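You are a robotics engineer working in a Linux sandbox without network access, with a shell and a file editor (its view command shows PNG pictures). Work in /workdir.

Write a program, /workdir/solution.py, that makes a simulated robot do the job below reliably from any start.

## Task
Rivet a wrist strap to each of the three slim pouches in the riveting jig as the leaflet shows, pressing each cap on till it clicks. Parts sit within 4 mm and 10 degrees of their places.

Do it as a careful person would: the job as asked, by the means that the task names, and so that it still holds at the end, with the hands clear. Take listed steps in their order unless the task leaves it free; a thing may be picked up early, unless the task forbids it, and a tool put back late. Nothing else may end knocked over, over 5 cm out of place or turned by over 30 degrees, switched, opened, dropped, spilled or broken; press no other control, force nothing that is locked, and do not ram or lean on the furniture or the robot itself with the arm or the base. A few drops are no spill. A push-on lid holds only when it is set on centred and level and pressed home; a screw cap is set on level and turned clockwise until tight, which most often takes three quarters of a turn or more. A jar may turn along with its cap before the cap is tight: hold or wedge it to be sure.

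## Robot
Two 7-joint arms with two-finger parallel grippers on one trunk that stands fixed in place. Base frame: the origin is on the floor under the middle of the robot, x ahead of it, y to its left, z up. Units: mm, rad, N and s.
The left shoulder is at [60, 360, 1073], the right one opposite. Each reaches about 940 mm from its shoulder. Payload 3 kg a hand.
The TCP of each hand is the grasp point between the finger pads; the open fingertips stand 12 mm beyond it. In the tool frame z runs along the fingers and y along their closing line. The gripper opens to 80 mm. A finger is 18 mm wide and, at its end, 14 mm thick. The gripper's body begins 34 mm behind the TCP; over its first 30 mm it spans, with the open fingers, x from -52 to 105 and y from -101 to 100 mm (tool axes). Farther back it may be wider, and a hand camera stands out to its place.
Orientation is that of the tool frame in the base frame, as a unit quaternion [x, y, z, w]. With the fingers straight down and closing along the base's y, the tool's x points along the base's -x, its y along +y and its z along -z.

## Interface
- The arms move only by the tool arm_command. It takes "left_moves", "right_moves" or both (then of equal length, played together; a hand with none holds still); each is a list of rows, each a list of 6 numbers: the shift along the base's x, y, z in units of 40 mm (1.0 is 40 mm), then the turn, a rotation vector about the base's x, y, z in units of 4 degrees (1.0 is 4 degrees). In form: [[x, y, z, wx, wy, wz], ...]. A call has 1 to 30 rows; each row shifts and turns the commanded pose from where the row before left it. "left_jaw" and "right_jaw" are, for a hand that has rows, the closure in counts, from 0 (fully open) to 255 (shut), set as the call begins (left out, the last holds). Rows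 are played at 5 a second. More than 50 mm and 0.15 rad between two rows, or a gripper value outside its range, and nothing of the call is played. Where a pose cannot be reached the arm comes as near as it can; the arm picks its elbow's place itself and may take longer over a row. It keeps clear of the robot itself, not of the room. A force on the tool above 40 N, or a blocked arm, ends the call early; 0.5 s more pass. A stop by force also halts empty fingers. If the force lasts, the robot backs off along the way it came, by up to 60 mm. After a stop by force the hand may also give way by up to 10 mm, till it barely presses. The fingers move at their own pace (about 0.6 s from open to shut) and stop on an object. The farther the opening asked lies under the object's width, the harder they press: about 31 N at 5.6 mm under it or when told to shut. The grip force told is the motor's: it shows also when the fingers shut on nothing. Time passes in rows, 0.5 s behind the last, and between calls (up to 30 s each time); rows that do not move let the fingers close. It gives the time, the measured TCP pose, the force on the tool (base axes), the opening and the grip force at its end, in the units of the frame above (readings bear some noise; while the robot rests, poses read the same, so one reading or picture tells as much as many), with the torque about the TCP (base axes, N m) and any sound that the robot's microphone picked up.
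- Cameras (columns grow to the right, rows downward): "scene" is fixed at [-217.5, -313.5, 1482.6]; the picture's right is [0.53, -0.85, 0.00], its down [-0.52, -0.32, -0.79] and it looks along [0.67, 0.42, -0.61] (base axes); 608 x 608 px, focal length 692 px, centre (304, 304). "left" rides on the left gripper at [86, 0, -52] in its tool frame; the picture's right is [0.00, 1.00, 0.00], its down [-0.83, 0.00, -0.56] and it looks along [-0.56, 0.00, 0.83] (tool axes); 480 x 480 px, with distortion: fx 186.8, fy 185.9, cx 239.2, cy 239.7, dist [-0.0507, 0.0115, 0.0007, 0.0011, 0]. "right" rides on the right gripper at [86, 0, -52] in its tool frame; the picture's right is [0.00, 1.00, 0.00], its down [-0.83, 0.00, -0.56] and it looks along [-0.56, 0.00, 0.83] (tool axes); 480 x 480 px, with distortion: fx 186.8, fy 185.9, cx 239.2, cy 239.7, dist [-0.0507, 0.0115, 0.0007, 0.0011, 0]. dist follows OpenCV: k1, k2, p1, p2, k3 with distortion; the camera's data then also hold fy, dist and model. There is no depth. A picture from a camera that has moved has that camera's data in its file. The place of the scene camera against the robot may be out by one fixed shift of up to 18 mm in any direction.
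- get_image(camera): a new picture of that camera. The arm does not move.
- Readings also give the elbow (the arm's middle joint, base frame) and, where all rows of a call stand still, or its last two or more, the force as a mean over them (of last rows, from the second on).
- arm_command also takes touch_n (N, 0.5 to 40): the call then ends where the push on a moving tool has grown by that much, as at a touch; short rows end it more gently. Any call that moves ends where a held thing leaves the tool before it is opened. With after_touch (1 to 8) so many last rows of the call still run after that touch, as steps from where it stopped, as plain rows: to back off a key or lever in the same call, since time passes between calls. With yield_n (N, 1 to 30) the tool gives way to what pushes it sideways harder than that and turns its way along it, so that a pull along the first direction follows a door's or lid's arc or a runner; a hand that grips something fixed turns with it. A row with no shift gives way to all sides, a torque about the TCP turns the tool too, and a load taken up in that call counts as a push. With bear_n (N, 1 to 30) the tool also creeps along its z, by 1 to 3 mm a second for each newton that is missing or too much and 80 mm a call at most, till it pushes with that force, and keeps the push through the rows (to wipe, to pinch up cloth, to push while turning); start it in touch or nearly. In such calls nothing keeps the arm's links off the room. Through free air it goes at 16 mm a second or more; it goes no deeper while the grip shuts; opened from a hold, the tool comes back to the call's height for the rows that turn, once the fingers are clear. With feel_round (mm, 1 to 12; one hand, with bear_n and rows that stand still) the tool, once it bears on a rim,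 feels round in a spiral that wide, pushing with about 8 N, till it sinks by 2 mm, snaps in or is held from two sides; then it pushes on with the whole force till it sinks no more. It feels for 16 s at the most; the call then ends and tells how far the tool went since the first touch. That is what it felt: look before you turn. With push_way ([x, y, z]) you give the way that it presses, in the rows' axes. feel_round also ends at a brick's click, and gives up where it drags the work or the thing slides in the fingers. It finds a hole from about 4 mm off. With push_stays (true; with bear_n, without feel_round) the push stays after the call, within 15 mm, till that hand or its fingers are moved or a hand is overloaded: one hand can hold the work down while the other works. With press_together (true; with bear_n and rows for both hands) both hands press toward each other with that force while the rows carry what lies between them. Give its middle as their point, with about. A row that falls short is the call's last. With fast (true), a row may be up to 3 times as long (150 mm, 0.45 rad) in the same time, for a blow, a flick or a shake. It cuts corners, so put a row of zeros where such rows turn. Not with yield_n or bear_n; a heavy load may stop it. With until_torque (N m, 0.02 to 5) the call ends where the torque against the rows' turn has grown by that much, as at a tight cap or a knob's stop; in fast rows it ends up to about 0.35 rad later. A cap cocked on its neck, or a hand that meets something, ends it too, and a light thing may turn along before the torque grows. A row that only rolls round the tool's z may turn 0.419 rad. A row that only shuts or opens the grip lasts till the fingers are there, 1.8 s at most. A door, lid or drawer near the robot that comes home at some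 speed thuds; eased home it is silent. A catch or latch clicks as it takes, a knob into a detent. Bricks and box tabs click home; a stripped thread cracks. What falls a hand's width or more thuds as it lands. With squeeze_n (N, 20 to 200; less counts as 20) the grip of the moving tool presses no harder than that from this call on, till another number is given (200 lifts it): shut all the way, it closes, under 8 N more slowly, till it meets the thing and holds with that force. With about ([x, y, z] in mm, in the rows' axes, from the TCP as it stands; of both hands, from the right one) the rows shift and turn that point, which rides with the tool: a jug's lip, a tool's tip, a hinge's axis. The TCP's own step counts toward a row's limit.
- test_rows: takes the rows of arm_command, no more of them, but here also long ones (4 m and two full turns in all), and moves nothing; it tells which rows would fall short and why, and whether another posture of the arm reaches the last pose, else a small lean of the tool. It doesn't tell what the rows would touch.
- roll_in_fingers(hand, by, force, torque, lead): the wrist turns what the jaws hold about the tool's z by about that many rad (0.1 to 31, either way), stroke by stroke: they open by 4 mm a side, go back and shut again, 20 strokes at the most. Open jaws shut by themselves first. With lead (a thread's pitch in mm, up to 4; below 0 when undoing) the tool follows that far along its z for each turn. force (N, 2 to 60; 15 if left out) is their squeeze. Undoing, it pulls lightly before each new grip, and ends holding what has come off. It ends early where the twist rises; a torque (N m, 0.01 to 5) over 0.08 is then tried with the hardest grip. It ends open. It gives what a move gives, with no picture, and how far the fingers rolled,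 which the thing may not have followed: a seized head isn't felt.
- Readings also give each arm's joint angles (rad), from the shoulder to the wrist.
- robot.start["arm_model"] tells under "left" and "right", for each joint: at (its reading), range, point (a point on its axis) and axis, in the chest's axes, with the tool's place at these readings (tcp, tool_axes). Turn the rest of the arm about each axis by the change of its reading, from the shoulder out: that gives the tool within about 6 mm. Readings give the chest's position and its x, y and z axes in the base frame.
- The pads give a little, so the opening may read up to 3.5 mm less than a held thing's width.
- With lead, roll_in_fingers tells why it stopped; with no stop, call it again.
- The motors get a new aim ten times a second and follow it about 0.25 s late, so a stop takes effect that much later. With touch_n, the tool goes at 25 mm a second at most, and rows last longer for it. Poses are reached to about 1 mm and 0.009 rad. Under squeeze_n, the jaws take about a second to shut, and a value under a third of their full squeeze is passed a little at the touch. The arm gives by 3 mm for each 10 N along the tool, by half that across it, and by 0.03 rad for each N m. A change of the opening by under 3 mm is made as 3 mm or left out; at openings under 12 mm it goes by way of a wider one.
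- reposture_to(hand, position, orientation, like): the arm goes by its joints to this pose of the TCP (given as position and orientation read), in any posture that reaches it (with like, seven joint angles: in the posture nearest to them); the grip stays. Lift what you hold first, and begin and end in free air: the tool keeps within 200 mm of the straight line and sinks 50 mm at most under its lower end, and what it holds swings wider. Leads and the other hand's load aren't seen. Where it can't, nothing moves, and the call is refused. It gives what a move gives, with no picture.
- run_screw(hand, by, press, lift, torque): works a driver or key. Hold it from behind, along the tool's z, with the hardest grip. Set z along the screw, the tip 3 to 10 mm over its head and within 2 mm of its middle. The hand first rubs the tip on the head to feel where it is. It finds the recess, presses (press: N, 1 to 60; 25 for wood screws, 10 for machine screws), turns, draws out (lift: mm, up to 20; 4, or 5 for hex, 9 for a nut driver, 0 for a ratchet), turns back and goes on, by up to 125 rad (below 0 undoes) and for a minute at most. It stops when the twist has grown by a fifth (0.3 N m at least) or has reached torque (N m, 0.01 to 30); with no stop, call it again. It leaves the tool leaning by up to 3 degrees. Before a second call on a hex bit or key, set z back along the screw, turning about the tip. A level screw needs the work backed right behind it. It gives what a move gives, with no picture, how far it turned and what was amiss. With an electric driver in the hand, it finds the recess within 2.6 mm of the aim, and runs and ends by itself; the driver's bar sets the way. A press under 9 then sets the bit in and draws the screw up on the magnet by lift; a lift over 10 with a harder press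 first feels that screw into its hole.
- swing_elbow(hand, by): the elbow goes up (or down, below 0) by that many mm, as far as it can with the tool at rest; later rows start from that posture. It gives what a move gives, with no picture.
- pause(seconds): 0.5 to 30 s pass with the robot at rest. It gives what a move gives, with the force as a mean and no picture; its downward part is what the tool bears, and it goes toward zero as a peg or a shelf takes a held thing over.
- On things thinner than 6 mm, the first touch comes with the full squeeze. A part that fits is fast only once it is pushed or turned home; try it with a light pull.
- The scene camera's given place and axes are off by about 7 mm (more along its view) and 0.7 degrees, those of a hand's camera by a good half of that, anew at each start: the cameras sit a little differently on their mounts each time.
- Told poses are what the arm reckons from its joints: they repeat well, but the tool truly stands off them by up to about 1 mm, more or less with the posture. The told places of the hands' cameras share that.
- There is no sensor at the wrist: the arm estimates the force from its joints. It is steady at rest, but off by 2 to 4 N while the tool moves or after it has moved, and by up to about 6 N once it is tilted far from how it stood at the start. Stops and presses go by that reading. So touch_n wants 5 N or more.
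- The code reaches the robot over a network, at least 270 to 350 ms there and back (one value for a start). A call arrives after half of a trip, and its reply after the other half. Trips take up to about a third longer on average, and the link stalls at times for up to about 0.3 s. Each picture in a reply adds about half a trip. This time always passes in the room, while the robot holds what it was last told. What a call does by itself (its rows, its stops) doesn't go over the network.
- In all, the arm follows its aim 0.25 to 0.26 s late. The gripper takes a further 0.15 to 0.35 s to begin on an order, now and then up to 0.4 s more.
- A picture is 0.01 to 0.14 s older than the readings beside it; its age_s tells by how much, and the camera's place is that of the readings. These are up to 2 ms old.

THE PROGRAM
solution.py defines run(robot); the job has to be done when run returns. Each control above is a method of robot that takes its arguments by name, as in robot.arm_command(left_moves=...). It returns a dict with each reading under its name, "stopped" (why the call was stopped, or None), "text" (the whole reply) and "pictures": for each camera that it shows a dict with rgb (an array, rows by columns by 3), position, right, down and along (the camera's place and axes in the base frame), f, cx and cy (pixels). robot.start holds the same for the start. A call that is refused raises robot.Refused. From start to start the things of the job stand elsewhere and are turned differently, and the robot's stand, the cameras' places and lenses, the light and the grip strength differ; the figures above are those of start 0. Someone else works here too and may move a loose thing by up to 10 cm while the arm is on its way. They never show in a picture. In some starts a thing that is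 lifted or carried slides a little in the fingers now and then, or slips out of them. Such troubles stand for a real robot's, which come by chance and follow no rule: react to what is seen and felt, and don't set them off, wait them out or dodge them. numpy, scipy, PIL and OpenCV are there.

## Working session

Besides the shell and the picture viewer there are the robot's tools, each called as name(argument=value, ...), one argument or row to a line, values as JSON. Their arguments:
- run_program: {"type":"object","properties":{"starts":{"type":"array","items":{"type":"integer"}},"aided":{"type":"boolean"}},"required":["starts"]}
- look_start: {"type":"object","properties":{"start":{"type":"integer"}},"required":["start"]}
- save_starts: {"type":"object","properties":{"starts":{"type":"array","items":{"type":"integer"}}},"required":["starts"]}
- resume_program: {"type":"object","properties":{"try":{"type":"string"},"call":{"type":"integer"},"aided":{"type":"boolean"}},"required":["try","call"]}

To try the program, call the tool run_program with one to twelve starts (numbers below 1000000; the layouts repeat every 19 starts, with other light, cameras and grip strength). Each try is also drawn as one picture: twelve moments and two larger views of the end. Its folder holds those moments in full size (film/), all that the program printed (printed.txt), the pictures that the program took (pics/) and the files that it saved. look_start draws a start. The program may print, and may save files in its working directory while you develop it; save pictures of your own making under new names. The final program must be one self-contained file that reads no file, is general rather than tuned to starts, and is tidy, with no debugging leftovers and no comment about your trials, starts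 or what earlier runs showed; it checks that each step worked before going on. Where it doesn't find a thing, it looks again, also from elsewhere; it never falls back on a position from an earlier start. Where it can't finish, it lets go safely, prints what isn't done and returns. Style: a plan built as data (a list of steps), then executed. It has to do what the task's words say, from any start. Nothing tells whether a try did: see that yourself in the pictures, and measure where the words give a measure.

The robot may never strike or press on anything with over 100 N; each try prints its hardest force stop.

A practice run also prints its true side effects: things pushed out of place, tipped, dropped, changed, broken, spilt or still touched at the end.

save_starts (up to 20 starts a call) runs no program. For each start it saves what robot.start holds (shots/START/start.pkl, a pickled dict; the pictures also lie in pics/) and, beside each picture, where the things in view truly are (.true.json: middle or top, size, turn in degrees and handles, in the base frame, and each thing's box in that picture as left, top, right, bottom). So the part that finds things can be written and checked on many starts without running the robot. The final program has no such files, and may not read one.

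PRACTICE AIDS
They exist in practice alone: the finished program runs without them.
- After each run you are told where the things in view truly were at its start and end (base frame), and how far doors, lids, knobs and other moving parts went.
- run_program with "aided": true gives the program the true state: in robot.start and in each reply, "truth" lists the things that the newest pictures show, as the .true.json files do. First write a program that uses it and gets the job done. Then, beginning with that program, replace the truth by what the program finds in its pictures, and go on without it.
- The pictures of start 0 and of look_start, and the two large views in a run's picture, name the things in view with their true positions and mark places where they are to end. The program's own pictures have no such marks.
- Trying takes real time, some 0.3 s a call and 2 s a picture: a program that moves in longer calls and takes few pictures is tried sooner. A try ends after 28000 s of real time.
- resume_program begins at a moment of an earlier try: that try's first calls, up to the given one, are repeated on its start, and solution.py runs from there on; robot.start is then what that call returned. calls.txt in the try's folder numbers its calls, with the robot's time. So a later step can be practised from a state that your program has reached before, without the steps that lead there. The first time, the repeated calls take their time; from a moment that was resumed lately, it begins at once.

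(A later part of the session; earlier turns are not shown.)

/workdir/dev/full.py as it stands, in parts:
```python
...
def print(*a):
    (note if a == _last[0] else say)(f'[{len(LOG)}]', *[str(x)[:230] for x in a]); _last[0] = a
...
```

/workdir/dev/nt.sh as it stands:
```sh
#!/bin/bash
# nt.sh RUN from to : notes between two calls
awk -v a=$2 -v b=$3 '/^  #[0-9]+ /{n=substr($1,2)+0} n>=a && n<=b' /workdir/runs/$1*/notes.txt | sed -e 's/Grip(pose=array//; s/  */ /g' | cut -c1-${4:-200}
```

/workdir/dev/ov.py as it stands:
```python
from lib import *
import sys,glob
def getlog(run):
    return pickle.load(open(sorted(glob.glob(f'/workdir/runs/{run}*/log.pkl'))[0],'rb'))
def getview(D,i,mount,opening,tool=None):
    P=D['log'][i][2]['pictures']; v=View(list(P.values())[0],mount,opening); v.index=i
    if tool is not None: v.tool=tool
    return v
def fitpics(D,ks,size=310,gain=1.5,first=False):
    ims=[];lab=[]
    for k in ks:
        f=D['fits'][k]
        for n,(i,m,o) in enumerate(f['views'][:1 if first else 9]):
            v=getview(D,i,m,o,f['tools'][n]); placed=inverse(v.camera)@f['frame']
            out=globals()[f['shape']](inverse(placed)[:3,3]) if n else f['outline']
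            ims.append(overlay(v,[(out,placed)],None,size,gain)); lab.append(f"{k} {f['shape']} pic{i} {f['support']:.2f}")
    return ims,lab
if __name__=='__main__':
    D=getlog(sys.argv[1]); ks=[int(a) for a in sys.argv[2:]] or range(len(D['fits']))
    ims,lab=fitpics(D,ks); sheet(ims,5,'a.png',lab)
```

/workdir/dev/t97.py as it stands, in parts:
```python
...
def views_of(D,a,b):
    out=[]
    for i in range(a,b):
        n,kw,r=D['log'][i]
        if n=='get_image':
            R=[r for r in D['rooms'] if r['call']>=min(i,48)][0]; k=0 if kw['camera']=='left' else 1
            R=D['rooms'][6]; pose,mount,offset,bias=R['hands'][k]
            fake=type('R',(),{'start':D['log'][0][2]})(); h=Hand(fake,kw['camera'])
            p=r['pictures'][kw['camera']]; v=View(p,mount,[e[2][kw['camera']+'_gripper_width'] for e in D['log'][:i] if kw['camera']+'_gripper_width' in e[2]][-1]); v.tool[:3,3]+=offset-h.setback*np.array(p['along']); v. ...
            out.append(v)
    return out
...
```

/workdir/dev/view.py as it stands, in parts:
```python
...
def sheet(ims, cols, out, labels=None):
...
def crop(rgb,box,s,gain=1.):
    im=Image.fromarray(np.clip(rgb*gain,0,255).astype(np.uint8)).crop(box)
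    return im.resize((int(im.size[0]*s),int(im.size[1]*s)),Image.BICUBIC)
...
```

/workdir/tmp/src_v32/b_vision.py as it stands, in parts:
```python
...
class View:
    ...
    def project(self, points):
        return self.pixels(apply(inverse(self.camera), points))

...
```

run_program(
  starts=[124,125,126,127,128,129,130,131,132,133,134,135],
)

```text
start 124: the program ran to its end; ended at 711 s after 384 calls; force stops 1, the hardest at 47 N; side effects: none; picture: runs/036_start124/film.png
truly, at the start (base frame, mm): rivet post middle [417.0, -228.0, 747.0], turned 27.0 degrees; slim pouch middle [489.0, 389.0, 751.0], turned -4.0 degrees; short strap tab middle [571.0, -119.0, 763.0], turned 168.0 degrees; rivet post middle [550.0, -16.0, 747.0], turned 148.0 degrees; slim pouch middle [477.0, 511.0, 751.0], turned -167.0 degrees; short strap tab middle [560.0, -168.0, 763.0], turned 168.0 degrees; rivet post middle [712.0, -163.0, 756.0], turned -92.0 degrees; slim pouch middle [679.0, 549.0, 751.0], turned 69.0 degrees; short strap tab middle [549.0, -217.0, 763.0], turned 168.0 degrees; rivet cap middle [686.0, -144.0, 763.0], turned -102.0 degrees; rivet cap middle [676.0, -193.0, 763.0], turned -102.0 degrees; rivet cap middle [665.0, -242.0, 763.0], turned -102.0 degrees; riveting jig middle [565.0, 165.0, 754.0], turned -90.0 degrees; strap leaflet middle [734.0, 165.0, 888.0], turned -90.0 degrees; short wrist strap middle [462.0, -198.0, 751.0]; short wrist strap middle [473.0, -149.0, 751.0]
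truly, at the end (base frame, mm): slim pouch middle [583.0, 270.0, 761.0], turned 180.0 degrees; short strap tab middle [498.0, 260.0, 765.0], turned 180.0 degrees; slim pouch middle [583.0, 175.0, 761.0], turned 179.0 degrees; short strap tab middle [498.0, 165.0, 765.0], turned 180.0 degrees; rivet post middle [520.0, 165.0, 764.0], turned -69.0 degrees; slim pouch middle [583.0, 80.0, 761.0], turned 179.0 degrees; rivet cap middle [520.0, 260.0, 770.0], turned -55.0 degrees; short wrist strap middle [409.0, 261.0, 752.0]
[269] set a cap on the left post: the cap slipped out of the fingers
[385] All three straps are riveted.
calls 385 pictures 75 sim 710.7 real 1395

start 125: the program ran to its end; ended at 535 s after 299 calls; force stops 0; side effects: none; picture: runs/036_start125/film.png
truly, at the start (base frame, mm): rivet post middle [453.0, -121.0, 756.0], turned 152.0 degrees; slim pouch middle [481.0, 342.0, 751.0], turned -167.0 degrees; short strap tab middle [362.0, -158.0, 763.0], turned -174.0 degrees; rivet post middle [530.0, -150.0, 744.0], turned 115.0 degrees; slim pouch middle [641.0, 444.0, 751.0], turned -174.0 degrees; short strap tab middle [367.0, -208.0, 763.0], turned -174.0 degrees; rivet post middle [582.0, -78.0, 747.0], turned -61.0 degrees; slim pouch middle [577.0, 576.0, 751.0], turned 52.0 degrees; short strap tab middle [372.0, -257.0, 763.0], turned -174.0 degrees; rivet cap middle [480.0, -146.0, 763.0], turned -84.0 degrees; rivet cap middle [485.0, -196.0, 763.0], turned -84.0 degrees; rivet cap middle [490.0, -246.0, 763.0], turned -84.0 degrees; strap leaflet middle [684.0, 115.0, 888.0], turned -90.0 degrees; rivet board middle [423.0, -202.0, 751.0], turned -84.0 degrees; short wrist strap middle [285.0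, -266.0, 744.0]; riveting jig middle [515.0, 115.0, 754.0], turned -90.0 degrees
truly, at the end (base frame, mm): slim pouch middle [533.0, 220.0, 761.0], turned 179.0 degrees; short strap tab middle [448.0, 210.0, 765.0], turned -180.0 degrees; rivet post middle [470.0, 20.0, 764.0], turned 148.0 degrees; slim pouch middle [533.0, 30.0, 761.0], turned 179.0 degrees; short strap tab middle [448.0, 115.0, 765.0], turned -179.0 degrees; rivet post middle [470.0, 115.0, 764.0], turned -102.0 degrees; slim pouch middle [533.0, 125.0, 761.0], turned 179.0 degrees; short strap tab middle [447.0, 19.0, 765.0], turned -179.0 degrees; rivet cap middle [470.0, 210.0, 770.0], turned -84.0 degrees; rivet cap middle [470.0, 115.0, 770.0], turned -84.0 degrees; rivet cap middle [470.0, 20.0, 770.0], turned -86.0 degrees; short wrist strap middle [359.0, 209.0, 752.0]; rivet board middle [423.0, -202.0, 751.0], turned -84.0 degrees
[300] All three straps are riveted.
calls 300 pictures 71 sim 535.0 real 1050

start 126: the program ran to its end; ended at 539 s after 295 calls; force stops 0; side effects: none; picture: runs/036_start126/film.png
truly, at the start (base frame, mm): rivet post middle [557.0, -193.0, 747.0], turned 4.0 degrees; slim pouch middle [528.0, 446.0, 751.0], turned -176.0 degrees; short strap tab middle [404.0, -29.0, 763.0], turned -163.0 degrees; rivet post middle [410.0, -229.0, 747.0], turned 139.0 degrees; slim pouch middle [533.0, 548.0, 751.0], turned -164.0 degrees; short strap tab middle [419.0, -77.0, 763.0], turned -163.0 degrees; rivet post middle [460.0, 6.0, 756.0], turned 159.0 degrees; slim pouch middle [593.0, 691.0, 751.0], turned -139.0 degrees; short strap tab middle [434.0, -124.0, 763.0], turned -163.0 degrees; rivet cap middle [518.0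, 6.0, 763.0], turned -73.0 degrees; rivet cap middle [532.0, -42.0, 763.0], turned -73.0 degrees; rivet cap middle [547.0, -90.0, 763.0], turned -73.0 degrees; strap leaflet middle [685.0, 215.0, 888.0], turned -90.0 degrees; riveting jig middle [515.0, 215.0, 754.0], turned -90.0 degrees; short wrist strap middle [348.0, -151.0, 751.0]; rivet board middle [473.0, -60.0, 751.0], turned -73.0 degrees
truly, at the end (base frame, mm): slim pouch middle [533.0, 320.0, 761.0], turned 179.0 degrees; short strap tab middle [448.0, 310.0, 765.0], turned 179.0 degrees; slim pouch middle [532.0, 226.0, 761.0], turned 180.0 degrees; short strap tab middle [448.0, 215.0, 765.0], turned 180.0 degrees; slim pouch middle [533.0, 131.0, 761.0], turned 180.0 degrees; short strap tab middle [448.0, 120.0, 765.0], turned -180.0 degrees; rivet cap middle [470.0, 215.0, 770.0], turned -72.0 degrees; rivet cap middle [470.0, 120.0, 770.0], turned -72.0 degrees; short wrist strap middle [359.0, 311.0, 752.0]; short wrist strap middle [358.0, 216.0, 752.0]
[296] All three straps are riveted.
calls 296 pictures 65 sim 539.2 real 1107

start 127: the program ran to its end; ended at 502 s after 274 calls; force stops 0; side effects: none; picture: runs/036_start127/film.png
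truly, at the start (base frame, mm): rivet post middle [387.0, -341.0, 747.0], turned -50.0 degrees; slim pouch middle [481.0, 300.0, 751.0], turned -170.0 degrees; short strap tab middle [484.0, -190.0, 763.0], turned 180.0 degrees; rivet post middle [622.0, -384.0, 747.0], turned 11.0 degrees; slim pouch middle [496.0, 404.0, 751.0], turned 171.0 degrees; short strap tab middle [484.0, -240.0, 763.0], turned 180.0 degrees; rivet post middle [346.0, 45.0, 747.0], turned 59.0 degrees; slim pouch middle [629.0, 534.0, 751.0], turned -10.0 degrees; short strap tab middle [484.0, -290.0, 763.0], turned 180.0 degrees; rivet cap middle [602.0, -190.0, 763.0], turned -90.0 degrees; rivet cap middle [602.0, -240.0, 763.0], turned -90.0 degrees; rivet cap middle [602.0, -290.0, 763.0], turned -90.0 degrees; strap leaflet middle [685.0, 65.0, 888.0], turned -90.0 degrees; riveting jig middle [515.0, 65.0, 754.0], turned -90.0 degrees; short wrist strap middle [394.0, -290.0, 751.0]; rivet board middle [540.0, -240.0, 751.0], turned -90.0 degrees
truly, at the end (base frame, mm): rivet post middle [470.0, 65.0, 764.0], turned -47.0 degrees; slim pouch middle [533.0, 170.0, 761.0], turned 180.0 degrees; short strap tab middle [448.0, 160.0, 765.0], turned 180.0 degrees; rivet post middle [470.0, -30.0, 764.0], turned 15.0 degrees; slim pouch middle [533.0, 75.0, 761.0], turned 179.0 degrees; short strap tab middle [448.0, 65.0, 765.0], turned -180.0 degrees; slim pouch middle [533.0, -20.0, 761.0], turned 179.0 degrees; short strap tab middle [447.0, -30.0, 765.0], turned -179.0 degrees; rivet cap middle [470.0, 160.0, 770.0], turned -90.0 degrees; rivet cap middle [470.0, 65.0, 770.0], turned -89.0 degrees; rivet cap middle [470.0, -30.0, 770.0], turned -89.0 degrees
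[275] All three straps are riveted.
calls 275 pictures 65 sim 501.4 real 1002

start 128: the program ran to its end; ended at 571 s after 290 calls; force stops 1, the hardest at 40 N; side effects: none; picture: runs/036_start128/film.png
truly, at the start (base frame, mm): rivet post middle [646.0, -184.0, 747.0], turned -153.0 degrees; slim pouch middle [411.0, 338.0, 751.0], turned -170.0 degrees; short strap tab middle [389.0, -173.0, 763.0], turned 180.0 degrees; rivet post middle [478.0, -254.0, 756.0], turned 6.0 degrees; slim pouch middle [563.0, 436.0, 751.0], turned -4.0 degrees; short strap tab middle [389.0, -223.0, 763.0], turned 180.0 degrees; rivet post middle [611.0, -226.0, 747.0], turned 158.0 degrees; slim pouch middle [385.0, 611.0, 751.0], turned 18.0 degrees; short strap tab middle [389.0, -273.0, 763.0], turned 180.0 degrees; rivet cap middle [508.0, -174.0, 763.0], turned -90.0 degrees; rivet cap middle [507.0, -224.0, 763.0], turned -90.0 degrees; rivet cap middle [507.0, -274.0, 763.0], turned -90.0 degrees; strap leaflet middle [635.0, 115.0, 888.0], turned -90.0 degrees; riveting jig middle [465.0, 115.0, 754.0], turned -90.0 degrees; rivet board middle [445.0, -224.0, 751.0], turned -90.0 degrees; short wrist strap middle [299.0, -273.0, 751.0]
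truly, at the end (base frame, mm): rivet post middle [420.0, 20.0, 764.0], turned -106.0 degrees; slim pouch middle [483.0, 221.0, 761.0], turned -180.0 degrees; short strap tab middle [398.0, 210.0, 765.0], turned 180.0 degrees; slim pouch middle [483.0, 125.0, 761.0], turned 180.0 degrees; short strap tab middle [398.0, 115.0, 765.0], turned 180.0 degrees; rivet post middle [420.0, 115.0, 764.0], turned 163.0 degrees; slim pouch middle [483.0, 30.0, 761.0], turned 179.0 degrees; short wrist strap middle [309.0, 210.0, 752.0]; rivet board middle [445.0, -224.0, 751.0], turned -90.0 degrees
[291] All three straps are riveted.
calls 291 pictures 66 sim 570.7 real 1124

start 129: the program ran to its end; ended at 619 s after 321 calls; force stops 0; side effects: none; picture: runs/036_start129/film.png
truly, at the start (base frame, mm): rivet post middle [415.0, -9.0, 749.0], turned 69.0 degrees; slim pouch middle [352.0, 403.0, 751.0], turned 10.0 degrees; short strap tab middle [370.0, -44.0, 763.0], turned 168.0 degrees; rivet post middle [556.0, -151.0, 747.0], turned -87.0 degrees; slim pouch middle [571.0, 466.0, 751.0], turned -10.0 degrees; short strap tab middle [359.0, -93.0, 763.0], turned 168.0 degrees; rivet post middle [605.0, -122.0, 747.0], turned -2.0 degrees; slim pouch middle [537.0, 564.0, 751.0], turned -177.0 degrees; short strap tab middle [348.0, -142.0, 763.0], turned 168.0 degrees; rivet cap middle [485.0, -69.0, 763.0], turned -102.0 degrees; rivet cap middle [475.0, -118.0, 763.0], turned -102.0 degrees; rivet cap middle [464.0, -167.0, 763.0], turned -102.0 degrees; strap leaflet middle [634.0, 165.0, 888.0], turned -90.0 degrees; rivet board middle [414.0, -105.0, 751.0], turned -102.0 degrees; riveting jig middle [465.0, 165.0, 754.0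], turned -90.0 degrees; short wrist strap middle [282.0, -25.0, 751.0]
truly, at the end (base frame, mm): slim pouch middle [483.0, 270.0, 761.0], turned 180.0 degrees; short strap tab middle [398.0, 260.0, 765.0], turned -180.0 degrees; rivet post middle [420.0, 165.0, 764.0], turned -99.0 degrees; slim pouch middle [483.0, 81.0, 761.0], turned 179.0 degrees; short strap tab middle [398.0, 166.0, 765.0], turned -179.0 degrees; slim pouch middle [483.0, 177.0, 761.0], turned 180.0 degrees; short strap tab middle [398.0, 70.0, 765.0], turned -179.0 degrees; rivet cap middle [420.0, 260.0, 770.0], turned -103.0 degrees; rivet cap middle [420.0, 165.0, 770.0], turned -104.0 degrees; rivet cap middle [420.0, 71.0, 770.0], turned -103.0 degrees; short wrist strap middle [308.0, 259.0, 752.0]
[322] All three straps are riveted.
calls 322 pictures 69 sim 618.4 real 1193

start 130: the program ran to its end; ended at 524 s after 273 calls; force stops 0; side effects: none; picture: runs/036_start130/film.png
truly, at the start (base frame, mm): rivet post middle [554.0, -28.0, 747.0], turned 43.0 degrees; slim pouch middle [402.0, 446.0, 751.0], turned -180.0 degrees; short strap tab middle [345.0, -10.0, 763.0], turned -173.0 degrees; rivet post middle [626.0, -167.0, 747.0], turned 106.0 degrees; slim pouch middle [491.0, 532.0, 751.0], turned 168.0 degrees; short strap tab middle [351.0, -60.0, 763.0], turned -173.0 degrees; rivet post middle [555.0, -170.0, 747.0], turned 74.0 degrees; slim pouch middle [532.0, 678.0, 751.0], turned 19.0 degrees; short strap tab middle [357.0, -110.0, 763.0], turned -173.0 degrees; rivet cap middle [463.0, 4.0, 763.0], turned -83.0 degrees; rivet cap middle [469.0, -45.0, 763.0], turned -83.0 degrees; rivet cap middle [475.0, -95.0, 763.0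], turned -83.0 degrees; strap leaflet middle [635.0, 215.0, 888.0], turned -90.0 degrees; riveting jig middle [465.0, 215.0, 754.0], turned -90.0 degrees; rivet board middle [407.0, -53.0, 751.0], turned -83.0 degrees; short wrist strap middle [257.0, -21.0, 749.0]
truly, at the end (base frame, mm): slim pouch middle [483.0, 320.0, 761.0], turned 180.0 degrees; short strap tab middle [398.0, 310.0, 765.0], turned 180.0 degrees; rivet post middle [420.0, 120.0, 764.0], turned 106.0 degrees; slim pouch middle [483.0, 225.0, 761.0], turned 179.0 degrees; short strap tab middle [398.0, 215.0, 765.0], turned 180.0 degrees; slim pouch middle [483.0, 130.0, 761.0], turned 180.0 degrees; short strap tab middle [398.0, 120.0, 765.0], turned 180.0 degrees; rivet cap middle [420.0, 310.0, 770.0], turned -83.0 degrees; rivet cap middle [420.0, 215.0, 770.0], turned -82.0 degrees; rivet cap middle [420.0, 120.0, 770.0], turned -81.0 degrees; short wrist strap middle [309.0, 310.0, 752.0]; short wrist strap middle [309.0, 215.0, 752.0]; riveting jig middle [465.0, 215.0, 754.0], turned -90.0 degrees
[274] All three straps are riveted.
calls 274 pictures 60 sim 524.2 real 1024

start 131: the program ran to its end; ended at 807 s after 449 calls; force stops 0; side effects: none; picture: runs/036_start131/film.png
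truly, at the start (base frame, mm): rivet post middle [565.0, -39.0, 744.0], turned 52.0 degrees; slim pouch middle [474.0, 385.0, 751.0], turned -14.0 degrees; short strap tab middle [484.0, -90.0, 763.0], turned -180.0 degrees; rivet post middle [546.0, -17.0, 747.0], turned -124.0 degrees; slim pouch middle [499.0, 487.0, 751.0], turned -179.0 degrees; short strap tab middle [484.0, -140.0, 763.0], turned -180.0 degrees; rivet post middle [557.0, -272.0, 747.0], turned -51.0 degrees; slim pouch middle [570.0, 621.0, 751.0], turned 174.0 degrees; short strap tab middle [484.0, -190.0, 763.0], turned -180.0 degrees; rivet cap middle [602.0, -90.0, 763.0], turned -90.0 degrees; rivet cap middle [602.0, -140.0, 763.0], turned -90.0 degrees; rivet cap middle [602.0, -190.0, 763.0], turned -90.0 degrees; strap leaflet middle [684.0, 165.0, 888.0], turned -90.0 degrees; riveting jig middle [515.0, 165.0, 754.0], turned -90.0 degrees; rivet board middle [540.0, -140.0, 751.0], turned -90.0 degrees; short wrist strap middle [394.0, -190.0, 751.0]
truly, at the end (base frame, mm): slim pouch middle [474.0, 385.0, 751.0], turned -14.0 degrees; short strap tab middle [448.0, 260.0, 765.0], turned -180.0 degrees; slim pouch middle [533.0, 270.0, 761.0], turned 180.0 degrees; short strap tab middle [448.0, 165.0, 765.0], turned 180.0 degrees; slim pouch middle [533.0, 175.0, 761.0], turned 180.0 degrees; short strap tab middle [484.0, -189.0, 763.0], turned -180.0 degrees; rivet cap middle [470.0, 260.0, 770.0], turned -90.0 degrees; rivet cap middle [470.0, 165.0, 770.0], turned -96.0 degrees; rivet cap middle [602.0, -189.0, 763.0], turned -90.0 degrees; short wrist strap middle [359.0, 260.0, 752.0]
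[132] set a post into the right anvil: the fingers did not get the post
[214] set a post into the right anvil: no post can be got at
[450] Not done: set a post into the right anvil; lay a pouch over the right post; lay a strap tab over the right post; set a cap on the right post; press the right cap till it clicks
calls 450 pictures 158 sim 806.8 real 1510

start 132: the program ran to its end; ended at 519 s after 271 calls; force stops 0; side effects: none; picture: runs/036_start132/film.png
truly, at the start (base frame, mm): rivet post middle [732.0, -26.0, 747.0], turned -34.0 degrees; slim pouch middle [495.0, 490.0, 751.0], turned 174.0 degrees; short strap tab middle [480.0, -5.0, 763.0], turned 175.0 degrees; rivet post middle [623.0, -91.0, 756.0], turned 2.0 degrees; slim pouch middle [462.0, 601.0, 751.0], turned 171.0 degrees; short strap tab middle [476.0, -55.0, 763.0], turned 175.0 degrees; rivet post middle [601.0, 82.0, 747.0], turned -34.0 degrees; slim pouch middle [590.0, 768.0, 751.0], turned 69.0 degrees; short strap tab middle [472.0, -104.0, 763.0], turned 175.0 degrees; rivet cap middle [598.0, -15.0, 763.0], turned -95.0 degrees; rivet cap middle [594.0, -64.0, 763.0], turned -95.0 degrees; rivet cap middle [590.0, -114.0, 763.0], turned -95.0 degrees; riveting jig middle [565.0, 265.0, 754.0], turned -90.0 degrees; rivet board middle [533.0, -59.0, 751.0], turned -95.0 degrees; strap leaflet middle [734.0, 265.0, 888.0], turned -90.0 degrees; short wrist strap middle [383.0, -97.0, 751.0]
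truly, at the end (base frame, mm): slim pouch middle [583.0, 370.0, 761.0], turned 180.0 degrees; short strap tab middle [498.0, 360.0, 765.0], turned -180.0 degrees; slim pouch middle [582.0, 275.0, 761.0], turned 179.0 degrees; short strap tab middle [497.0, 266.0, 765.0], turned 180.0 degrees; slim pouch middle [583.0, 180.0, 761.0], turned 180.0 degrees; short strap tab middle [498.0, 170.0, 765.0], turned 180.0 degrees; rivet cap middle [520.0, 360.0, 770.0], turned -110.0 degrees; rivet cap middle [519.0, 265.0, 770.0], turned -95.0 degrees; rivet cap middle [520.0, 170.0, 770.0], turned -95.0 degrees; short wrist strap middle [408.0, 359.0, 752.0]; short wrist strap middle [407.0, 266.0, 752.0]
[272] All three straps are riveted.
calls 272 pictures 60 sim 518.8 real 1041

start 133: the program ran to its end; ended at 483 s after 273 calls; force stops 1, the hardest at 40 N; side effects: none; picture: runs/036_start133/film.png
truly, at the start (base frame, mm): rivet post middle [289.0, 116.0, 747.0], turned -100.0 degrees; slim pouch middle [453.0, 487.0, 751.0], turned -175.0 degrees; short strap tab middle [346.0, 9.0, 763.0], turned -176.0 degrees; rivet post middle [592.0, -124.0, 747.0], turned 124.0 degrees; slim pouch middle [522.0, 589.0, 751.0], turned 176.0 degrees; short strap tab middle [350.0, -41.0, 763.0], turned -176.0 degrees; rivet post middle [498.0, -48.0, 756.0], turned -77.0 degrees; slim pouch middle [391.0, 734.0, 751.0], turned 57.0 degrees; short strap tab middle [353.0, -91.0, 763.0], turned -176.0 degrees; rivet cap middle [465.0, 17.0, 763.0], turned -86.0 degrees; rivet cap middle [468.0, -33.0, 763.0], turned -86.0 degrees; rivet cap middle [471.0, -83.0, 763.0], turned -86.0 degrees; strap leaflet middle [634.0, 265.0, 888.0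], turned -90.0 degrees; riveting jig middle [465.0, 265.0, 754.0], turned -90.0 degrees; rivet board middle [406.0, -37.0, 751.0], turned -86.0 degrees; short wrist strap middle [264.0, -97.0, 750.0]
truly, at the end (base frame, mm): slim pouch middle [483.0, 371.0, 761.0], turned 180.0 degrees; short strap tab middle [398.0, 361.0, 765.0], turned 180.0 degrees; slim pouch middle [483.0, 275.0, 761.0], turned 179.0 degrees; short strap tab middle [397.0, 265.0, 765.0], turned -180.0 degrees; slim pouch middle [483.0, 180.0, 761.0], turned 180.0 degrees; short strap tab middle [397.0, 170.0, 765.0], turned -179.0 degrees; rivet cap middle [420.0, 360.0, 770.0], turned -82.0 degrees; rivet cap middle [420.0, 265.0, 770.0], turned -86.0 degrees; rivet cap middle [420.0, 170.0, 770.0], turned -86.0 degrees; short wrist strap middle [309.0, 361.0, 752.0]; short wrist strap middle [308.0, 265.0, 752.0]; riveting jig middle [465.0, 265.0, 754.0], turned -90.0 degrees; strap leaflet middle [634.0, 265.0, 888.0], turned -90.0 degrees
[68] set a post into the left anvil: the fingers did not get the post
[274] All three straps are riveted.
calls 274 pictures 63 sim 482.9 real 975

start 134: the program ran to its end; ended at 530 s after 275 calls; force stops 0; side effects: none; picture: runs/036_start134/film.png
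truly, at the start (base frame, mm): rivet post middle [650.0, -149.0, 747.0], turned -57.0 degrees; slim pouch middle [415.0, 442.0, 751.0], turned 172.0 degrees; short strap tab middle [406.0, -29.0, 763.0], turned -180.0 degrees; rivet post middle [315.0, 166.0, 747.0], turned 14.0 degrees; slim pouch middle [513.0, 532.0, 751.0], turned -179.0 degrees; short strap tab middle [406.0, -79.0, 763.0], turned -180.0 degrees; rivet post middle [488.0, -233.0, 747.0], turned 4.0 degrees; slim pouch middle [400.0, 721.0, 751.0], turned -176.0 degrees; short strap tab middle [406.0, -129.0, 763.0], turned -180.0 degrees; rivet cap middle [524.0, -29.0, 763.0], turned -90.0 degrees; rivet cap middle [524.0, -79.0, 763.0], turned -90.0 degrees; rivet cap middle [524.0, -129.0, 763.0], turned -90.0 degrees; strap leaflet middle [635.0, 215.0, 888.0], turned -90.0 degrees; riveting jig middle [465.0, 215.0, 754.0], turned -90.0 degrees; short wrist strap middle [316.0, -129.0, 751.0]; rivet board middle [462.0, -79.0, 751.0], turned -90.0 degrees
truly, at the end (base frame, mm): rivet post middle [420.0, 120.0, 764.0], turned -107.0 degrees; slim pouch middle [483.0, 321.0, 761.0], turned 179.0 degrees; short strap tab middle [398.0, 310.0, 765.0], turned -180.0 degrees; slim pouch middle [483.0, 227.0, 761.0], turned -180.0 degrees; short strap tab middle [398.0, 215.0, 765.0], turned 180.0 degrees; slim pouch middle [483.0, 130.0, 761.0], turned 179.0 degrees; short strap tab middle [398.0, 120.0, 765.0], turned -180.0 degrees; rivet cap middle [420.0, 310.0, 770.0], turned -90.0 degrees; rivet cap middle [420.0, 215.0, 770.0], turned -90.0 degrees; short wrist strap middle [309.0, 310.0, 752.0]; short wrist strap middle [309.0, 215.0, 752.0]; riveting jig middle [465.0, 215.0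, 754.0], turned -90.0 degrees
[276] All three straps are riveted.
calls 276 pictures 63 sim 529.6 real 1007

start 135: the program ran to its end; ended at 695 s after 359 calls; force stops 0; side effects: none; picture: runs/036_start135/film.png
truly, at the start (base frame, mm): rivet post middle [442.0, -161.0, 744.0], turned -148.0 degrees; slim pouch middle [590.0, 348.0, 751.0], turned -162.0 degrees; short strap tab middle [353.0, -239.0, 763.0], turned -165.0 degrees; rivet post middle [594.0, -278.0, 747.0], turned 172.0 degrees; slim pouch middle [368.0, 344.0, 751.0], turned -6.0 degrees; short strap tab middle [366.0, -287.0, 763.0], turned -165.0 degrees; rivet post middle [326.0, -212.0, 756.0], turned -74.0 degrees; slim pouch middle [431.0, 510.0, 751.0], turned 172.0 degrees; short strap tab middle [380.0, -335.0, 763.0], turned -165.0 degrees; rivet cap middle [467.0, -207.0, 763.0], turned -75.0 degrees; rivet cap middle [481.0, -256.0, 763.0], turned -75.0 degrees; rivet cap middle [494.0, -304.0, 763.0], turned -75.0 degrees; strap leaflet middle [635.0, 65.0, 888.0], turned -90.0 degrees; riveting jig middle [465.0, 65.0, 754.0], turned -90.0 degrees; rivet board middle [421.0, -272.0, 751.0], turned -75.0 degrees; short wrist strap middle [293.0, -359.0, 751.0]
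truly, at the end (base frame, mm): slim pouch middle [483.0, -20.0, 761.0], turned 179.0 degrees; short strap tab middle [398.0, 160.0, 765.0], turned 180.0 degrees; rivet post middle [420.0, 66.0, 764.0], turned 169.0 degrees; slim pouch middle [483.0, 170.0, 761.0], turned 180.0 degrees; short strap tab middle [398.0, 65.0, 765.0], turned -179.0 degrees; rivet post middle [420.0, 160.0, 764.0], turned -13.0 degrees; slim pouch middle [483.0, 75.0, 761.0], turned 179.0 degrees; rivet cap middle [420.0, 160.0, 770.0], turned -70.0 degrees; rivet cap middle [420.0, 66.0, 770.0], turned -74.0 degrees; rivet board middle [421.0, -272.0, 751.0], turned -75.0 degrees
[128] lay a pouch over the left post: a pouch was no longer where it had been
[180] lay a pouch over the right post: the pouch slipped out of the fingers
[360] All three straps are riveted.
calls 360 pictures 89 sim 694.9 real 1301
```

```bash
cd /workdir/dev; ./nt.sh 036_start131 28 215 190 | grep -v "^ fit" | awk '/^ #/{n=substr($1,2)+0; if (n<100||n>140) next} {print}' | head -120
```

```text
calibrated right [516.12 166.04 739.61] 0.6291181527251346
== find the posts, tabs and caps (call 35)
examined post [ 553.77 -270.34 740.28] -> [ 556.18 -271.14 740.28] 0 0 0.5507693359525566
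examined post [565.68 -37.83 740.28] -> [564.64 -45.09 746.92] -90 109 0.6167891232866521
== set a post into the left anvil (call 59)
grip post [545.42 -16.86 740.28] left ([550.35, -17.73, 756.28, -10. , 0. ]), opening=20, width=3.4, grade=0)
height post 1.0 off [0.45 0.2 ] left
== set a post into the middle anvil (call 73)
grip post [ 556.18 -271.14 740.28] right ([ 561.18, -271.14, 756.28, -0. , 0. ]), opening=20, width=3.4, grade=0)
height post 0.2 off [-0.02 0.29] right
== set a post into the right anvil (call 87)
grip post [564.64 -45.09 746.92] right ([565.35, -30.92, 753.12, 57.14, 0. ]), opening=21.0, width=3.4, grade=2)
 #101 t=200.9 r [449.7, -8.2, 793.3] F [1.6, -1.0, 1.1] w 30.0 {'right_jaw': 159} 
 #103 t=204.8 r [449.9, -31.2, 793.8] F [-0.1, -0.6, 1.1] w 30.0 {'right_jaw': 159} 
examined post [437.69 -19.09 740.28] -> [441.65 -16.97 744.75] -180 47 0.3476375762005216
 #105 t=207.6 r [413.4, 40.2, 857.7] F [-0.4, -0.3, 0.2] w 79.6 {'right_jaw': 0} 
 #107 t=209.6 r [414.0, -79.4, 857.9] F [1.5, -0.3, 0.0] w 79.6 {'right_jaw': 0} 
 #109 t=211.5 r [515.0, -79.4, 857.9] F [0.2, -0.2, 0.5] w 79.6 {'right_jaw': 0} 
 #111 t=214.1 r [514.2, 39.3, 858.3] F [0.0, -0.2, 1.6] w 79.6 {'right_jaw': 0} 
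 #113 t=218.0 r [511.3, -12.1, 794.1] F [0.1, 0.0, 1.1] w 29.8 {'right_jaw': 159} 
 #115 t=220.4 r [451.9, -1.8, 792.3] F [1.8, -1.8, -0.5] w 29.8 {'right_jaw': 159} 
 #117 t=224.1 r [451.8, -24.3, 792.5] F [1.4, -0.1, 1.1] w 29.8 {'right_jaw': 159} 
examined post [439.67 -12.38 740.28] -> [435.25 -9.5 746.67] 135 109 0.5470963600361646
grip post [435.25 -9.5 746.67] right ([444.2 , -20.51, 752.83, -20.9 , 0. ]), opening=21.0, width=3.4, grade=2)
 #119 t=226.6 r [444.2, -20.3, 792.3] F [1.4, -0.9, 0.8] w 20.9 {'right_jaw': 188} 
 #121 t=229.7 r [444.6, -22.1, 752.7] F [0.8, -0.8, 0.3] w 20.9 {'touch_n': 8} 
 #122 t=231.1 r [445.1, -21.2, 752.2] F [0.8, -1.5, 0.4] w 20.9 {'touch_n': 5} stopped in row 3 (right hand): the force on the tool changed by as much as was asked; the commanded pose now li
 #123 t=233.1 r [445.1, -21.3, 752.2] F [0.7, -1.5, 0.4] w 0.0 {'right_jaw': 255} {'heard': 'thud'}
 #124 t=234.9 r [444.8, -21.9, 752.4] F [0.9, -1.7, 0.1] w 21.1 {'right_jaw': 188} 
 #125 t=236.0 r [444.0, -21.7, 791.9] F [0.9, -1.2, 0.2] w 21.1 
 #126 t=237.4 r [510.3, -12.5, 792.0] F [0.6, -1.0, 1.2] w 30.0 {'right_jaw': 159} 
 #128 t=239.8 r [448.7, -0.6, 792.7] F [0.8, 0.3, 1.8] w 30.0 {'right_jaw': 159} 
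 #130 t=243.6 r [449.6, -24.3, 793.0] F [0.5, -1.2, 1.5] w 30.0 {'right_jaw': 159} 
examined post [437.76 -12.27 739.39] -> [440.7 -8.31 739.39] 0 0 0.01359989185177342
[132] set a post into the right anvil: the fingers did not get the post
== set a post into the right anvil (call 132)
 #132 t=246.5 r [414.7, 46.7, 858.6] F [1.5, -1.1, 0.7] w 80.0 {'right_jaw': 0} 
 #134 t=248.4 r [413.8, -73.3, 858.2] F [0.2, 0.1, 0.3] w 80.0 {'right_jaw': 0} 
 #136 t=250.3 r [514.3, -73.1, 857.3] F [0.1, -1.2, 0.7] w 80.0 {'right_jaw': 0} 
 #138 t=252.2 r [514.3, 47.7, 858.3] F [2.3, -0.7, 0.0] w 80.0 {'right_jaw': 0} 
 #140 t=255.0 r [416.9, -14.9, 793.8] F [0.7, -0.4, 1.1] w 29.6 {'right_jaw': 159} 
examined post [345.17 -13.92 740.28] -> [345.23 -14.17 740.28] 0 0 0.07006834659908869
examined post [618.04 322.19 740.28] -> [621.82 319.18 746.35] 0 109 0.6023819975176689
slide post [621.82 319.18 746.35] False
examined post [345.17 -13.92 740.28] -> [341.68 -14.5 740.28] 0 0 0.07072544075159691
examined post [618.16 22.19 750.28] -> [616.65 12.8 745.57] 39 47 0.3848178697610522
examined post [401.92 625.1 740.28] -> [400.15 626.18 740.28] 0 0 0.05771388497912348
examined post [ 372.23 -163.91 740.28] -> [ 372.54 -164.01 740.28] 0 0 0.2712177213218891
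examined post [536.93 607.15 762.28] -> [538.55 607.6 768.13] 15 109 0.41051264289041695
[214] set a post into the right anvil: no post can be got at
== set a post into the right anvil (call 214)
```

```bash
cd /workdir/dev && grep -n -B6 -A3 "force on the tool\b.*above\|above 40\|too high\|overload" ../runs/036_start124/notes.txt | cut -c1-220 | head -40; grep -h "stopped in row" ../runs/036_start124/notes.txt | sed 's/.*stopped in row [0-9]* //' | cut -c1-100 | sort | uniq -c; echo; ./nt.sh 036_start133 55 75 200 | grep -v "^ fit"
```

```text
     31 (left hand): the force on the tool changed by as much as was asked; the commanded pose now lies on t
      1 (left hand): the force on the tool passed its limit at 47 N (the readings are from after the stop); 
      9 (right hand): the force on the tool changed by as much as was asked; the commanded pose now lies on 
      1 (right hand): the held thing left the tool; the commanded pose is now the measured one 

 #56 t=107.6 l [293.8, 114.8, 791.8] F [2.5, -2.0, 0.5] w 20.2 {'left_jaw': 191} 
 #58 t=110.6 l [293.4, 115.9, 755.1] F [1.7, 1.0, 0.6] w 20.2 {'touch_n': 8} 
 #59 t=111.8 l [293.3, 115.5, 755.6] F [1.4, 0.9, -0.3] w 9.1 {'left_jaw': 255} stopped in row 1 (left hand): the force on the tool passed its limit at 40 N (the readings are from after the stop); the
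 #60 t=113.4 l [293.4, 115.5, 755.2] F [1.1, 1.0, -0.6] w 19.9 {'left_jaw': 191} 
 #61 t=114.5 l [293.5, 115.8, 791.5] F [0.4, -0.2, -1.8] w 19.9 
 #62 t=116.5 l [359.7, 115.4, 792.8] F [1.2, 0.8, -0.3] w 30.0 {'left_jaw': 159} 
 #64 t=119.1 l [300.2, 127.5, 791.5] F [1.3, -1.7, 0.3] w 30.0 {'left_jaw': 159} 
 #66 t=122.7 l [300.3, 105.2, 793.0] F [1.3, 0.3, -1.2] w 30.0 {'left_jaw': 159} 
examined post [288.29 115.82 739.52] -> [287.47 115.49 739.52] 0 0 0.5247771795280499
[68] set a post into the left anvil: the fingers did not get the post
== set a post into the left anvil (call 68)
grip post [287.47 115.49 739.52] left ([292.39, 114.62, 755.52, -10. , 0. ]), opening=20, width=3.4, grade=0)
 #68 t=125.2 l [292.4, 113.0, 791.3] F [3.0, -0.8, -1.5] w 19.9 {'left_jaw': 191} 
 #70 t=128.4 l [292.3, 114.9, 755.9] F [0.4, 0.0, 1.0] w 19.9 {'touch_n': 8} 
 #71 t=131.1 l [292.9, 115.5, 755.7] F [-0.8, -0.9, -1.1] w 3.1 {'left_jaw': 255} 
 #72 t=132.5 l [292.8, 115.4, 795.6] F [0.9, 0.6, -1.3] w 3.1 
 #73 t=136.1 l [424.9, 361.0, 795.6] F [0.4, -0.5, 0.2] w 3.4 
 #75 t=137.7 l [424.8, 359.4, 782.6] F [1.2, -0.6, 0.1] w 3.4 
```

```bash
cd /workdir/dev && ./nt.sh 036_start131 87 100 230 | grep -v "^ fit.*post_shape pics \[[0-9]*, " ; echo; grep -n -B8 -A4 "passed its limit" ../runs/036_start124/notes.txt | grep -v "fit" | cut -c1-200; cat ex.py; cat view.py | head -40
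```

```text
 #87 t=170.8 r [564.6, -31.0, 793.2] F [-0.1, -0.6, 1.3] w 22.2 {'right_jaw': 188} 
 fit68 post_shape pics [88] at [564.52 -45.07 746.39] yaw -90.0 lean 109.0 moved [-0.12 0.02 -0.54] support 0.84
 #89 t=174.8 r [566.0, -32.0, 752.5] F [0.2, -1.2, 2.0] w 22.2 {'touch_n': 8} 
 #90 t=176.4 r [565.8, -32.2, 752.3] F [0.8, -1.3, 2.1] w 22.2 {'touch_n': 5} stopped in row 3 (right hand): the force on the tool changed by as much as was asked; the commanded pose now lies on the row's line, as far along as t 
 #91 t=178.4 r [565.9, -32.1, 752.2] F [0.8, -1.3, 2.0] w 3.0 {'right_jaw': 255} 
 #92 t=181.0 r [565.8, -32.2, 792.6] F [1.4, -0.5, 0.9] w 3.0 {'touch_n': 10} 
 #93 t=185.4 r [445.2, -25.8, 792.6] F [-0.2, 0.0, 0.5] w 3.0 
 #94 t=186.4 r [445.9, -24.8, 778.4] F [0.1, -1.3, 1.0] w 3.0 
 #95 t=191.5 r [446.3, -24.1, 752.3] F [1.2, -0.8, 1.1] w 3.0 {'touch_n': 6} stopped in row 21 (right hand): the force on the tool changed by as much as was asked; the commanded pose now lies on the row's line, as far along as 
 #96 t=193.3 r [446.3, -24.0, 752.3] F [1.1, -0.5, 1.0] w 23.0 {'right_jaw': 182} 
 #97 t=194.9 r [445.9, -23.9, 777.1] F [0.2, -0.1, -0.5] w 23.0 
 #98 t=196.4 r [445.9, -24.6, 791.9] F [0.1, -0.3, 0.8] w 30.0 {'right_jaw': 159} 
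 #99 t=198.4 r [509.5, -20.0, 793.3] F [0.9, -0.6, -0.1] w 30.0 {'right_jaw': 159} 

120-== set a post into the left anvil (call 60)
121-grip post [551.67 -15.56 740.52] left Grip(pose=array([556.67, -15.56, 756.52,  -0.  ,   0.  ]), opening=20, width=3.4, grade=0)
122-  #60 t=115.4 r [327.9, -560.5, 999.1] F [-0.2, -1.4, 1.3] w 30.3   
123-  #61 t=120.0 l [557.5, -13.5, 793.8] F [0.1, -0.5, 1.1] w 19.5 {'left_jaw': 191}  
125-  #63 t=124.0 l [555.6, -16.2, 755.1] F [-0.4, 0.3, 3.4] w 19.5 {'touch_n': 8}  
126:  #64 t=125.3 l [555.6, -16.5, 756.2] F [-0.2, 1.1, 4.7] w 3.3 {'left_jaw': 255} stopped in row 1 (left hand): the force on the tool passed its limit at 47 N (the readings are from after the stop)
127-  #65 t=126.8 l [555.6, -16.4, 795.3] F [-0.9, 0.5, -0.3] w 3.3   
128-  #66 t=130.4 l [525.1, 260.5, 796.8] F [0.7, -1.3, 1.7] w 3.3   
from ov import *
import re
def exams(run,kind,a=0,b=9999):
    d=sorted(glob.glob(f'/workdir/runs/{run}*'))[0]; D=getlog(run); last=None
    for l in open(d+'/notes.txt'):
        m=re.match(r'  fit(\d+) ',l)
        if m: last=int(m[1])
        m=re.match(r'examined '+kind+r' \[(.*?)\] -> \[(.*?)\] (\S+) (\S+) (\S+)',l)
        if m and last is not None:
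            f=D['fits'][last]; i=f['views'][-1][0]; last=None
            if not a<=i<=b: continue
            views=[getview(D,j,mt,o,t) for (j,mt,o),t in zip(f['views'],f['tools'])]
            g=np.array(m[1].split(),float)
            ts=[t for j,_,_ in f['views'] for t in D['log'][j][2].get('truth') or [] if kind in t['name'] and 'size' in t]
            t=min(ts,key=lambda t:apart(t['centre'],g),default=None)
            yield dict(D=D,call=i,views=views,guess=g,yaw=float(m[3]),lean=float(m[4]),sup=float(m[5]),truth=t)
import pickle, sys, numpy as np
from PIL import Image, ImageDraw
def load(run): 
    import glob
    return pickle.load(open(glob.glob(f'/workdir/runs/{run:03d}_*/log.pkl')[0],'rb'))
def pic(L,i):
    return list(L[i]['pictures'].values())[0]
def sheet(ims, cols, out, labels=None):
    ims=[Image.fromarray(i) if isinstance(i,np.ndarray) else i for i in ims]
    w=max(i.size[0] for i in ims); h=max(i.size[1] for i in ims)
    W=Image.new('RGB',(w*cols,h*((len(ims)+cols-1)//cols)))
    d=ImageDraw.Draw(W)
    for k,i in enumerate(ims):
        W.paste(i,((k%cols)*w,(k//cols)*h))
        if labels: d.text(((k%cols)*w+3,(k//cols)*h+3),str(labels[k]),fill=(255,255,0))
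    W.save('/workdir/tmp/'+out)
def crop(rgb,box,s,gain=1.):
    im=Image.fromarray(np.clip(rgb*gain,0,255).astype(np.uint8)).crop(box)
    return im.resize((int(im.size[0]*s),int(im.size[1]*s)),Image.BICUBIC)
def grid(rgb,box,s,gain=1.,step=5,marks=None,lines=None):
    im=crop(rgb,box,s,gain); d=ImageDraw.Draw(im)
    f=lambda u,v:((u+.5-box[0])*s,(v+.5-box[1])*s)
    if step:
        for u in range((box[0]//step+1)*step,box[2],step):
            x=f(u,0)[0]; d.line([(x,0),(x,6)],fill=(255,255,0))
            if u%(2*step)==0: d.text((x-8,8),str(u),fill=(255,255,0))
        for v in range((box[1]//step+1)*step,box[3],step):
            y=f(0,v)[1]; d.line([(0,y),(6,y)],fill=(255,255,0))
            if v%(2*step)==0: d.text((8,y-5),str(v),fill=(255,255,0))
    for m in (marks if marks is not None else []):
        x,y=f(*m[:2]); d.ellipse([x-1,y-1,x+1,y+1],fill=(255,0,0) if len(m)<3 else m[2])
    for l in (lines or []):
        d.line([f(*p) for p in l],fill=(0,255,0))
    return im
```

```bash
cd /workdir/dev && cat ov.py | head -30; cat > t104.py <<'EOF'
from ov import *
D=getlog('036_start131')
ims=[];lab=[]
for i in (88,100,102,104,114,116,118,120,127,129,131):
    if D['log'][i][0]!='get_image': print(i,'no'); continue
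    f=[f for f in D['fits'] if i in [v[0] for v in f['views']]][-1]
    k=[v[0] for v in f['views']].index(i)
    v=getview(D,i,f['views'][k][1],f['views'][k][2],f['tools'][k])
    c=v.project(np.array([[565,-39,744] if i==88 else [439,-13,744.]]))[0]
    r=36
    ims.append(crop(v.rgb,(int(c[0]-r),int(c[1]-r),int(c[0]+r),int(c[1]+r)),4,1.3)); lab.append(i)
sheet(ims,4,'a.png',lab)
EOF
python t104.py; ./nt.sh 036_start131 98 121 200 | grep "^ fit"
```

```text
from lib import *
import sys,glob
def getlog(run):
    return pickle.load(open(sorted(glob.glob(f'/workdir/runs/{run}*/log.pkl'))[0],'rb'))
def getview(D,i,mount,opening,tool=None):
    P=D['log'][i][2]['pictures']; v=View(list(P.values())[0],mount,opening); v.index=i
    if tool is not None: v.tool=tool
    return v
def fitpics(D,ks,size=310,gain=1.5,first=False):
    ims=[];lab=[]
    for k in ks:
        f=D['fits'][k]
        for n,(i,m,o) in enumerate(f['views'][:1 if first else 9]):
            v=getview(D,i,m,o,f['tools'][n]); placed=inverse(v.camera)@f['frame']
            out=globals()[f['shape']](inverse(placed)[:3,3]) if n else f['outline']
            ims.append(overlay(v,[(out,placed)],None,size,gain)); lab.append(f"{k} {f['shape']} pic{i} {f['support']:.2f}")
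    return ims,lab
if __name__=='__main__':
    D=getlog(sys.argv[1]); ks=[int(a) for a in sys.argv[2:]] or range(len(D['fits']))
    ims,lab=fitpics(D,ks); sheet(ims,5,'a.png',lab)
 fit69 post_shape pics [100, 102, 104] at [438.49 -15.39 740.28] yaw 0.0 lean 0.0 moved [-0.19 -0.3 0. ] support 0.29
 fit70 post_shape pics [100, 102, 104] at [436. -17.9 744.06] yaw 80.0 lean 42.5 moved [-0.24 -0.28 -0.08] support 0.33
 fit71 post_shape pics [100, 102, 104] at [437.1 -19.35 742.91] yaw 100.0 lean 38.5 moved [-0.03 0.27 -1.23] support 0.33
 fit72 post_shape pics [100, 102, 104] at [441.65 -16.97 744.75] yaw -179.9 lean 46.8 moved [0.39 0.12 0.62] support 0.43
 fit73 post_shape pics [100, 102, 104] at [437.56 -18.08 746.89] yaw -120.0 lean 109.0 moved [-0.23 0.28 -0.17] support 0.31
 fit74 post_shape pics [100, 102, 104] at [443.2 -16.67 746.71] yaw 0.0 lean 109.0 moved [-0.27 -0.58 -0.34] support 0.35
 fit75 post_shape pics [100, 102, 104] at [438.01 -11.04 745.97] yaw 90.0 lean 109.0 moved [ 0.33 0.27 -1.09] support 0.35
 fit76 post_shape pics [112, 110, 106] at [438.54 -11.72 740.28] yaw 0.0 lean 0.0 moved [-0.13 -0.34 0. ] support 0.37
 fit77 post_shape pics [112, 110, 106] at [440.78 -16.18 742.44] yaw 119.9 lean 34.6 moved [-0.18 0.43 -1.7 ] support 0.54
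 fit78 post_shape pics [112, 110, 106] at [440.46 -16.69 742.65] yaw 100.3 lean 37.0 moved [ 1.35 0.22 -1.49] support 0.54
 fit79 post_shape pics [112, 110, 106] at [442.19 -15.83 745.02] yaw 160.2 lean 45.7 moved [ 0.1 -0.57 0.88] support 0.39
 fit80 post_shape pics [112, 110, 106] at [437.6 -12.65 747.18] yaw 135.0 lean 109.0 moved [0.6 0.06 0.13] support 0.43
 fit81 post_shape pics [112, 110, 106] at [438.11 -12.32 747.88] yaw 120.0 lean 108.9 moved [ 0.33 -0.21 0.82] support 0.41
 fit82 post_shape pics [112, 110, 106] at [436.96 -13.34 747.86] yaw 150.0 lean 108.8 moved [0.57 0.15 0.81] support 0.37
 fit83 post_shape pics [114, 116, 118] at [439.84 -13.35 740.28] yaw 0.0 lean 0.0 moved [ 0.17 0.03 -0. ] support 0.31
 fit84 post_shape pics [114, 116, 118] at [439.49 -16.98 742.05] yaw 100.0 lean 39.8 moved [ 0.37 -0.06 -2.09] support 0.39
 fit85 post_shape pics [114, 116, 118] at [436.32 -17.09 743.25] yaw 80.1 lean 41.9 moved [ 0.09 -0.18 -0.89] support 0.32
 fit86 post_shape pics [114, 116, 118] at [438.14 -11.69 743.44] yaw -100.1 lean 43.1 moved [ 0.02 0.17 -0.7 ] support 0.41
 fit87 post_shape pics [114, 116, 118] at [435.25 -9.5 746.67] yaw 135.0 lean 108.9 moved [ 0.25 0.21 -0.39] support 0.55
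 fit88 post_shape pics [114, 116, 118] at [435.32 -9.46 746.76] yaw 120.0 lean 108.8 moved [-0.46 -0.35 -0.3 ] support 0.54
 fit89 post_shape pics [114, 116, 118] at [435.36 -10.95 745.73] yaw 150.0 lean 109.0 moved [-0.03 -0.46 -1.32] support 0.33
 fit90 post_shape pics [120] at [435.37 -9.33 746.22] yaw 135.0 lean 108.9 moved [ 0.12 0.17 -0.44] support 0.46
```

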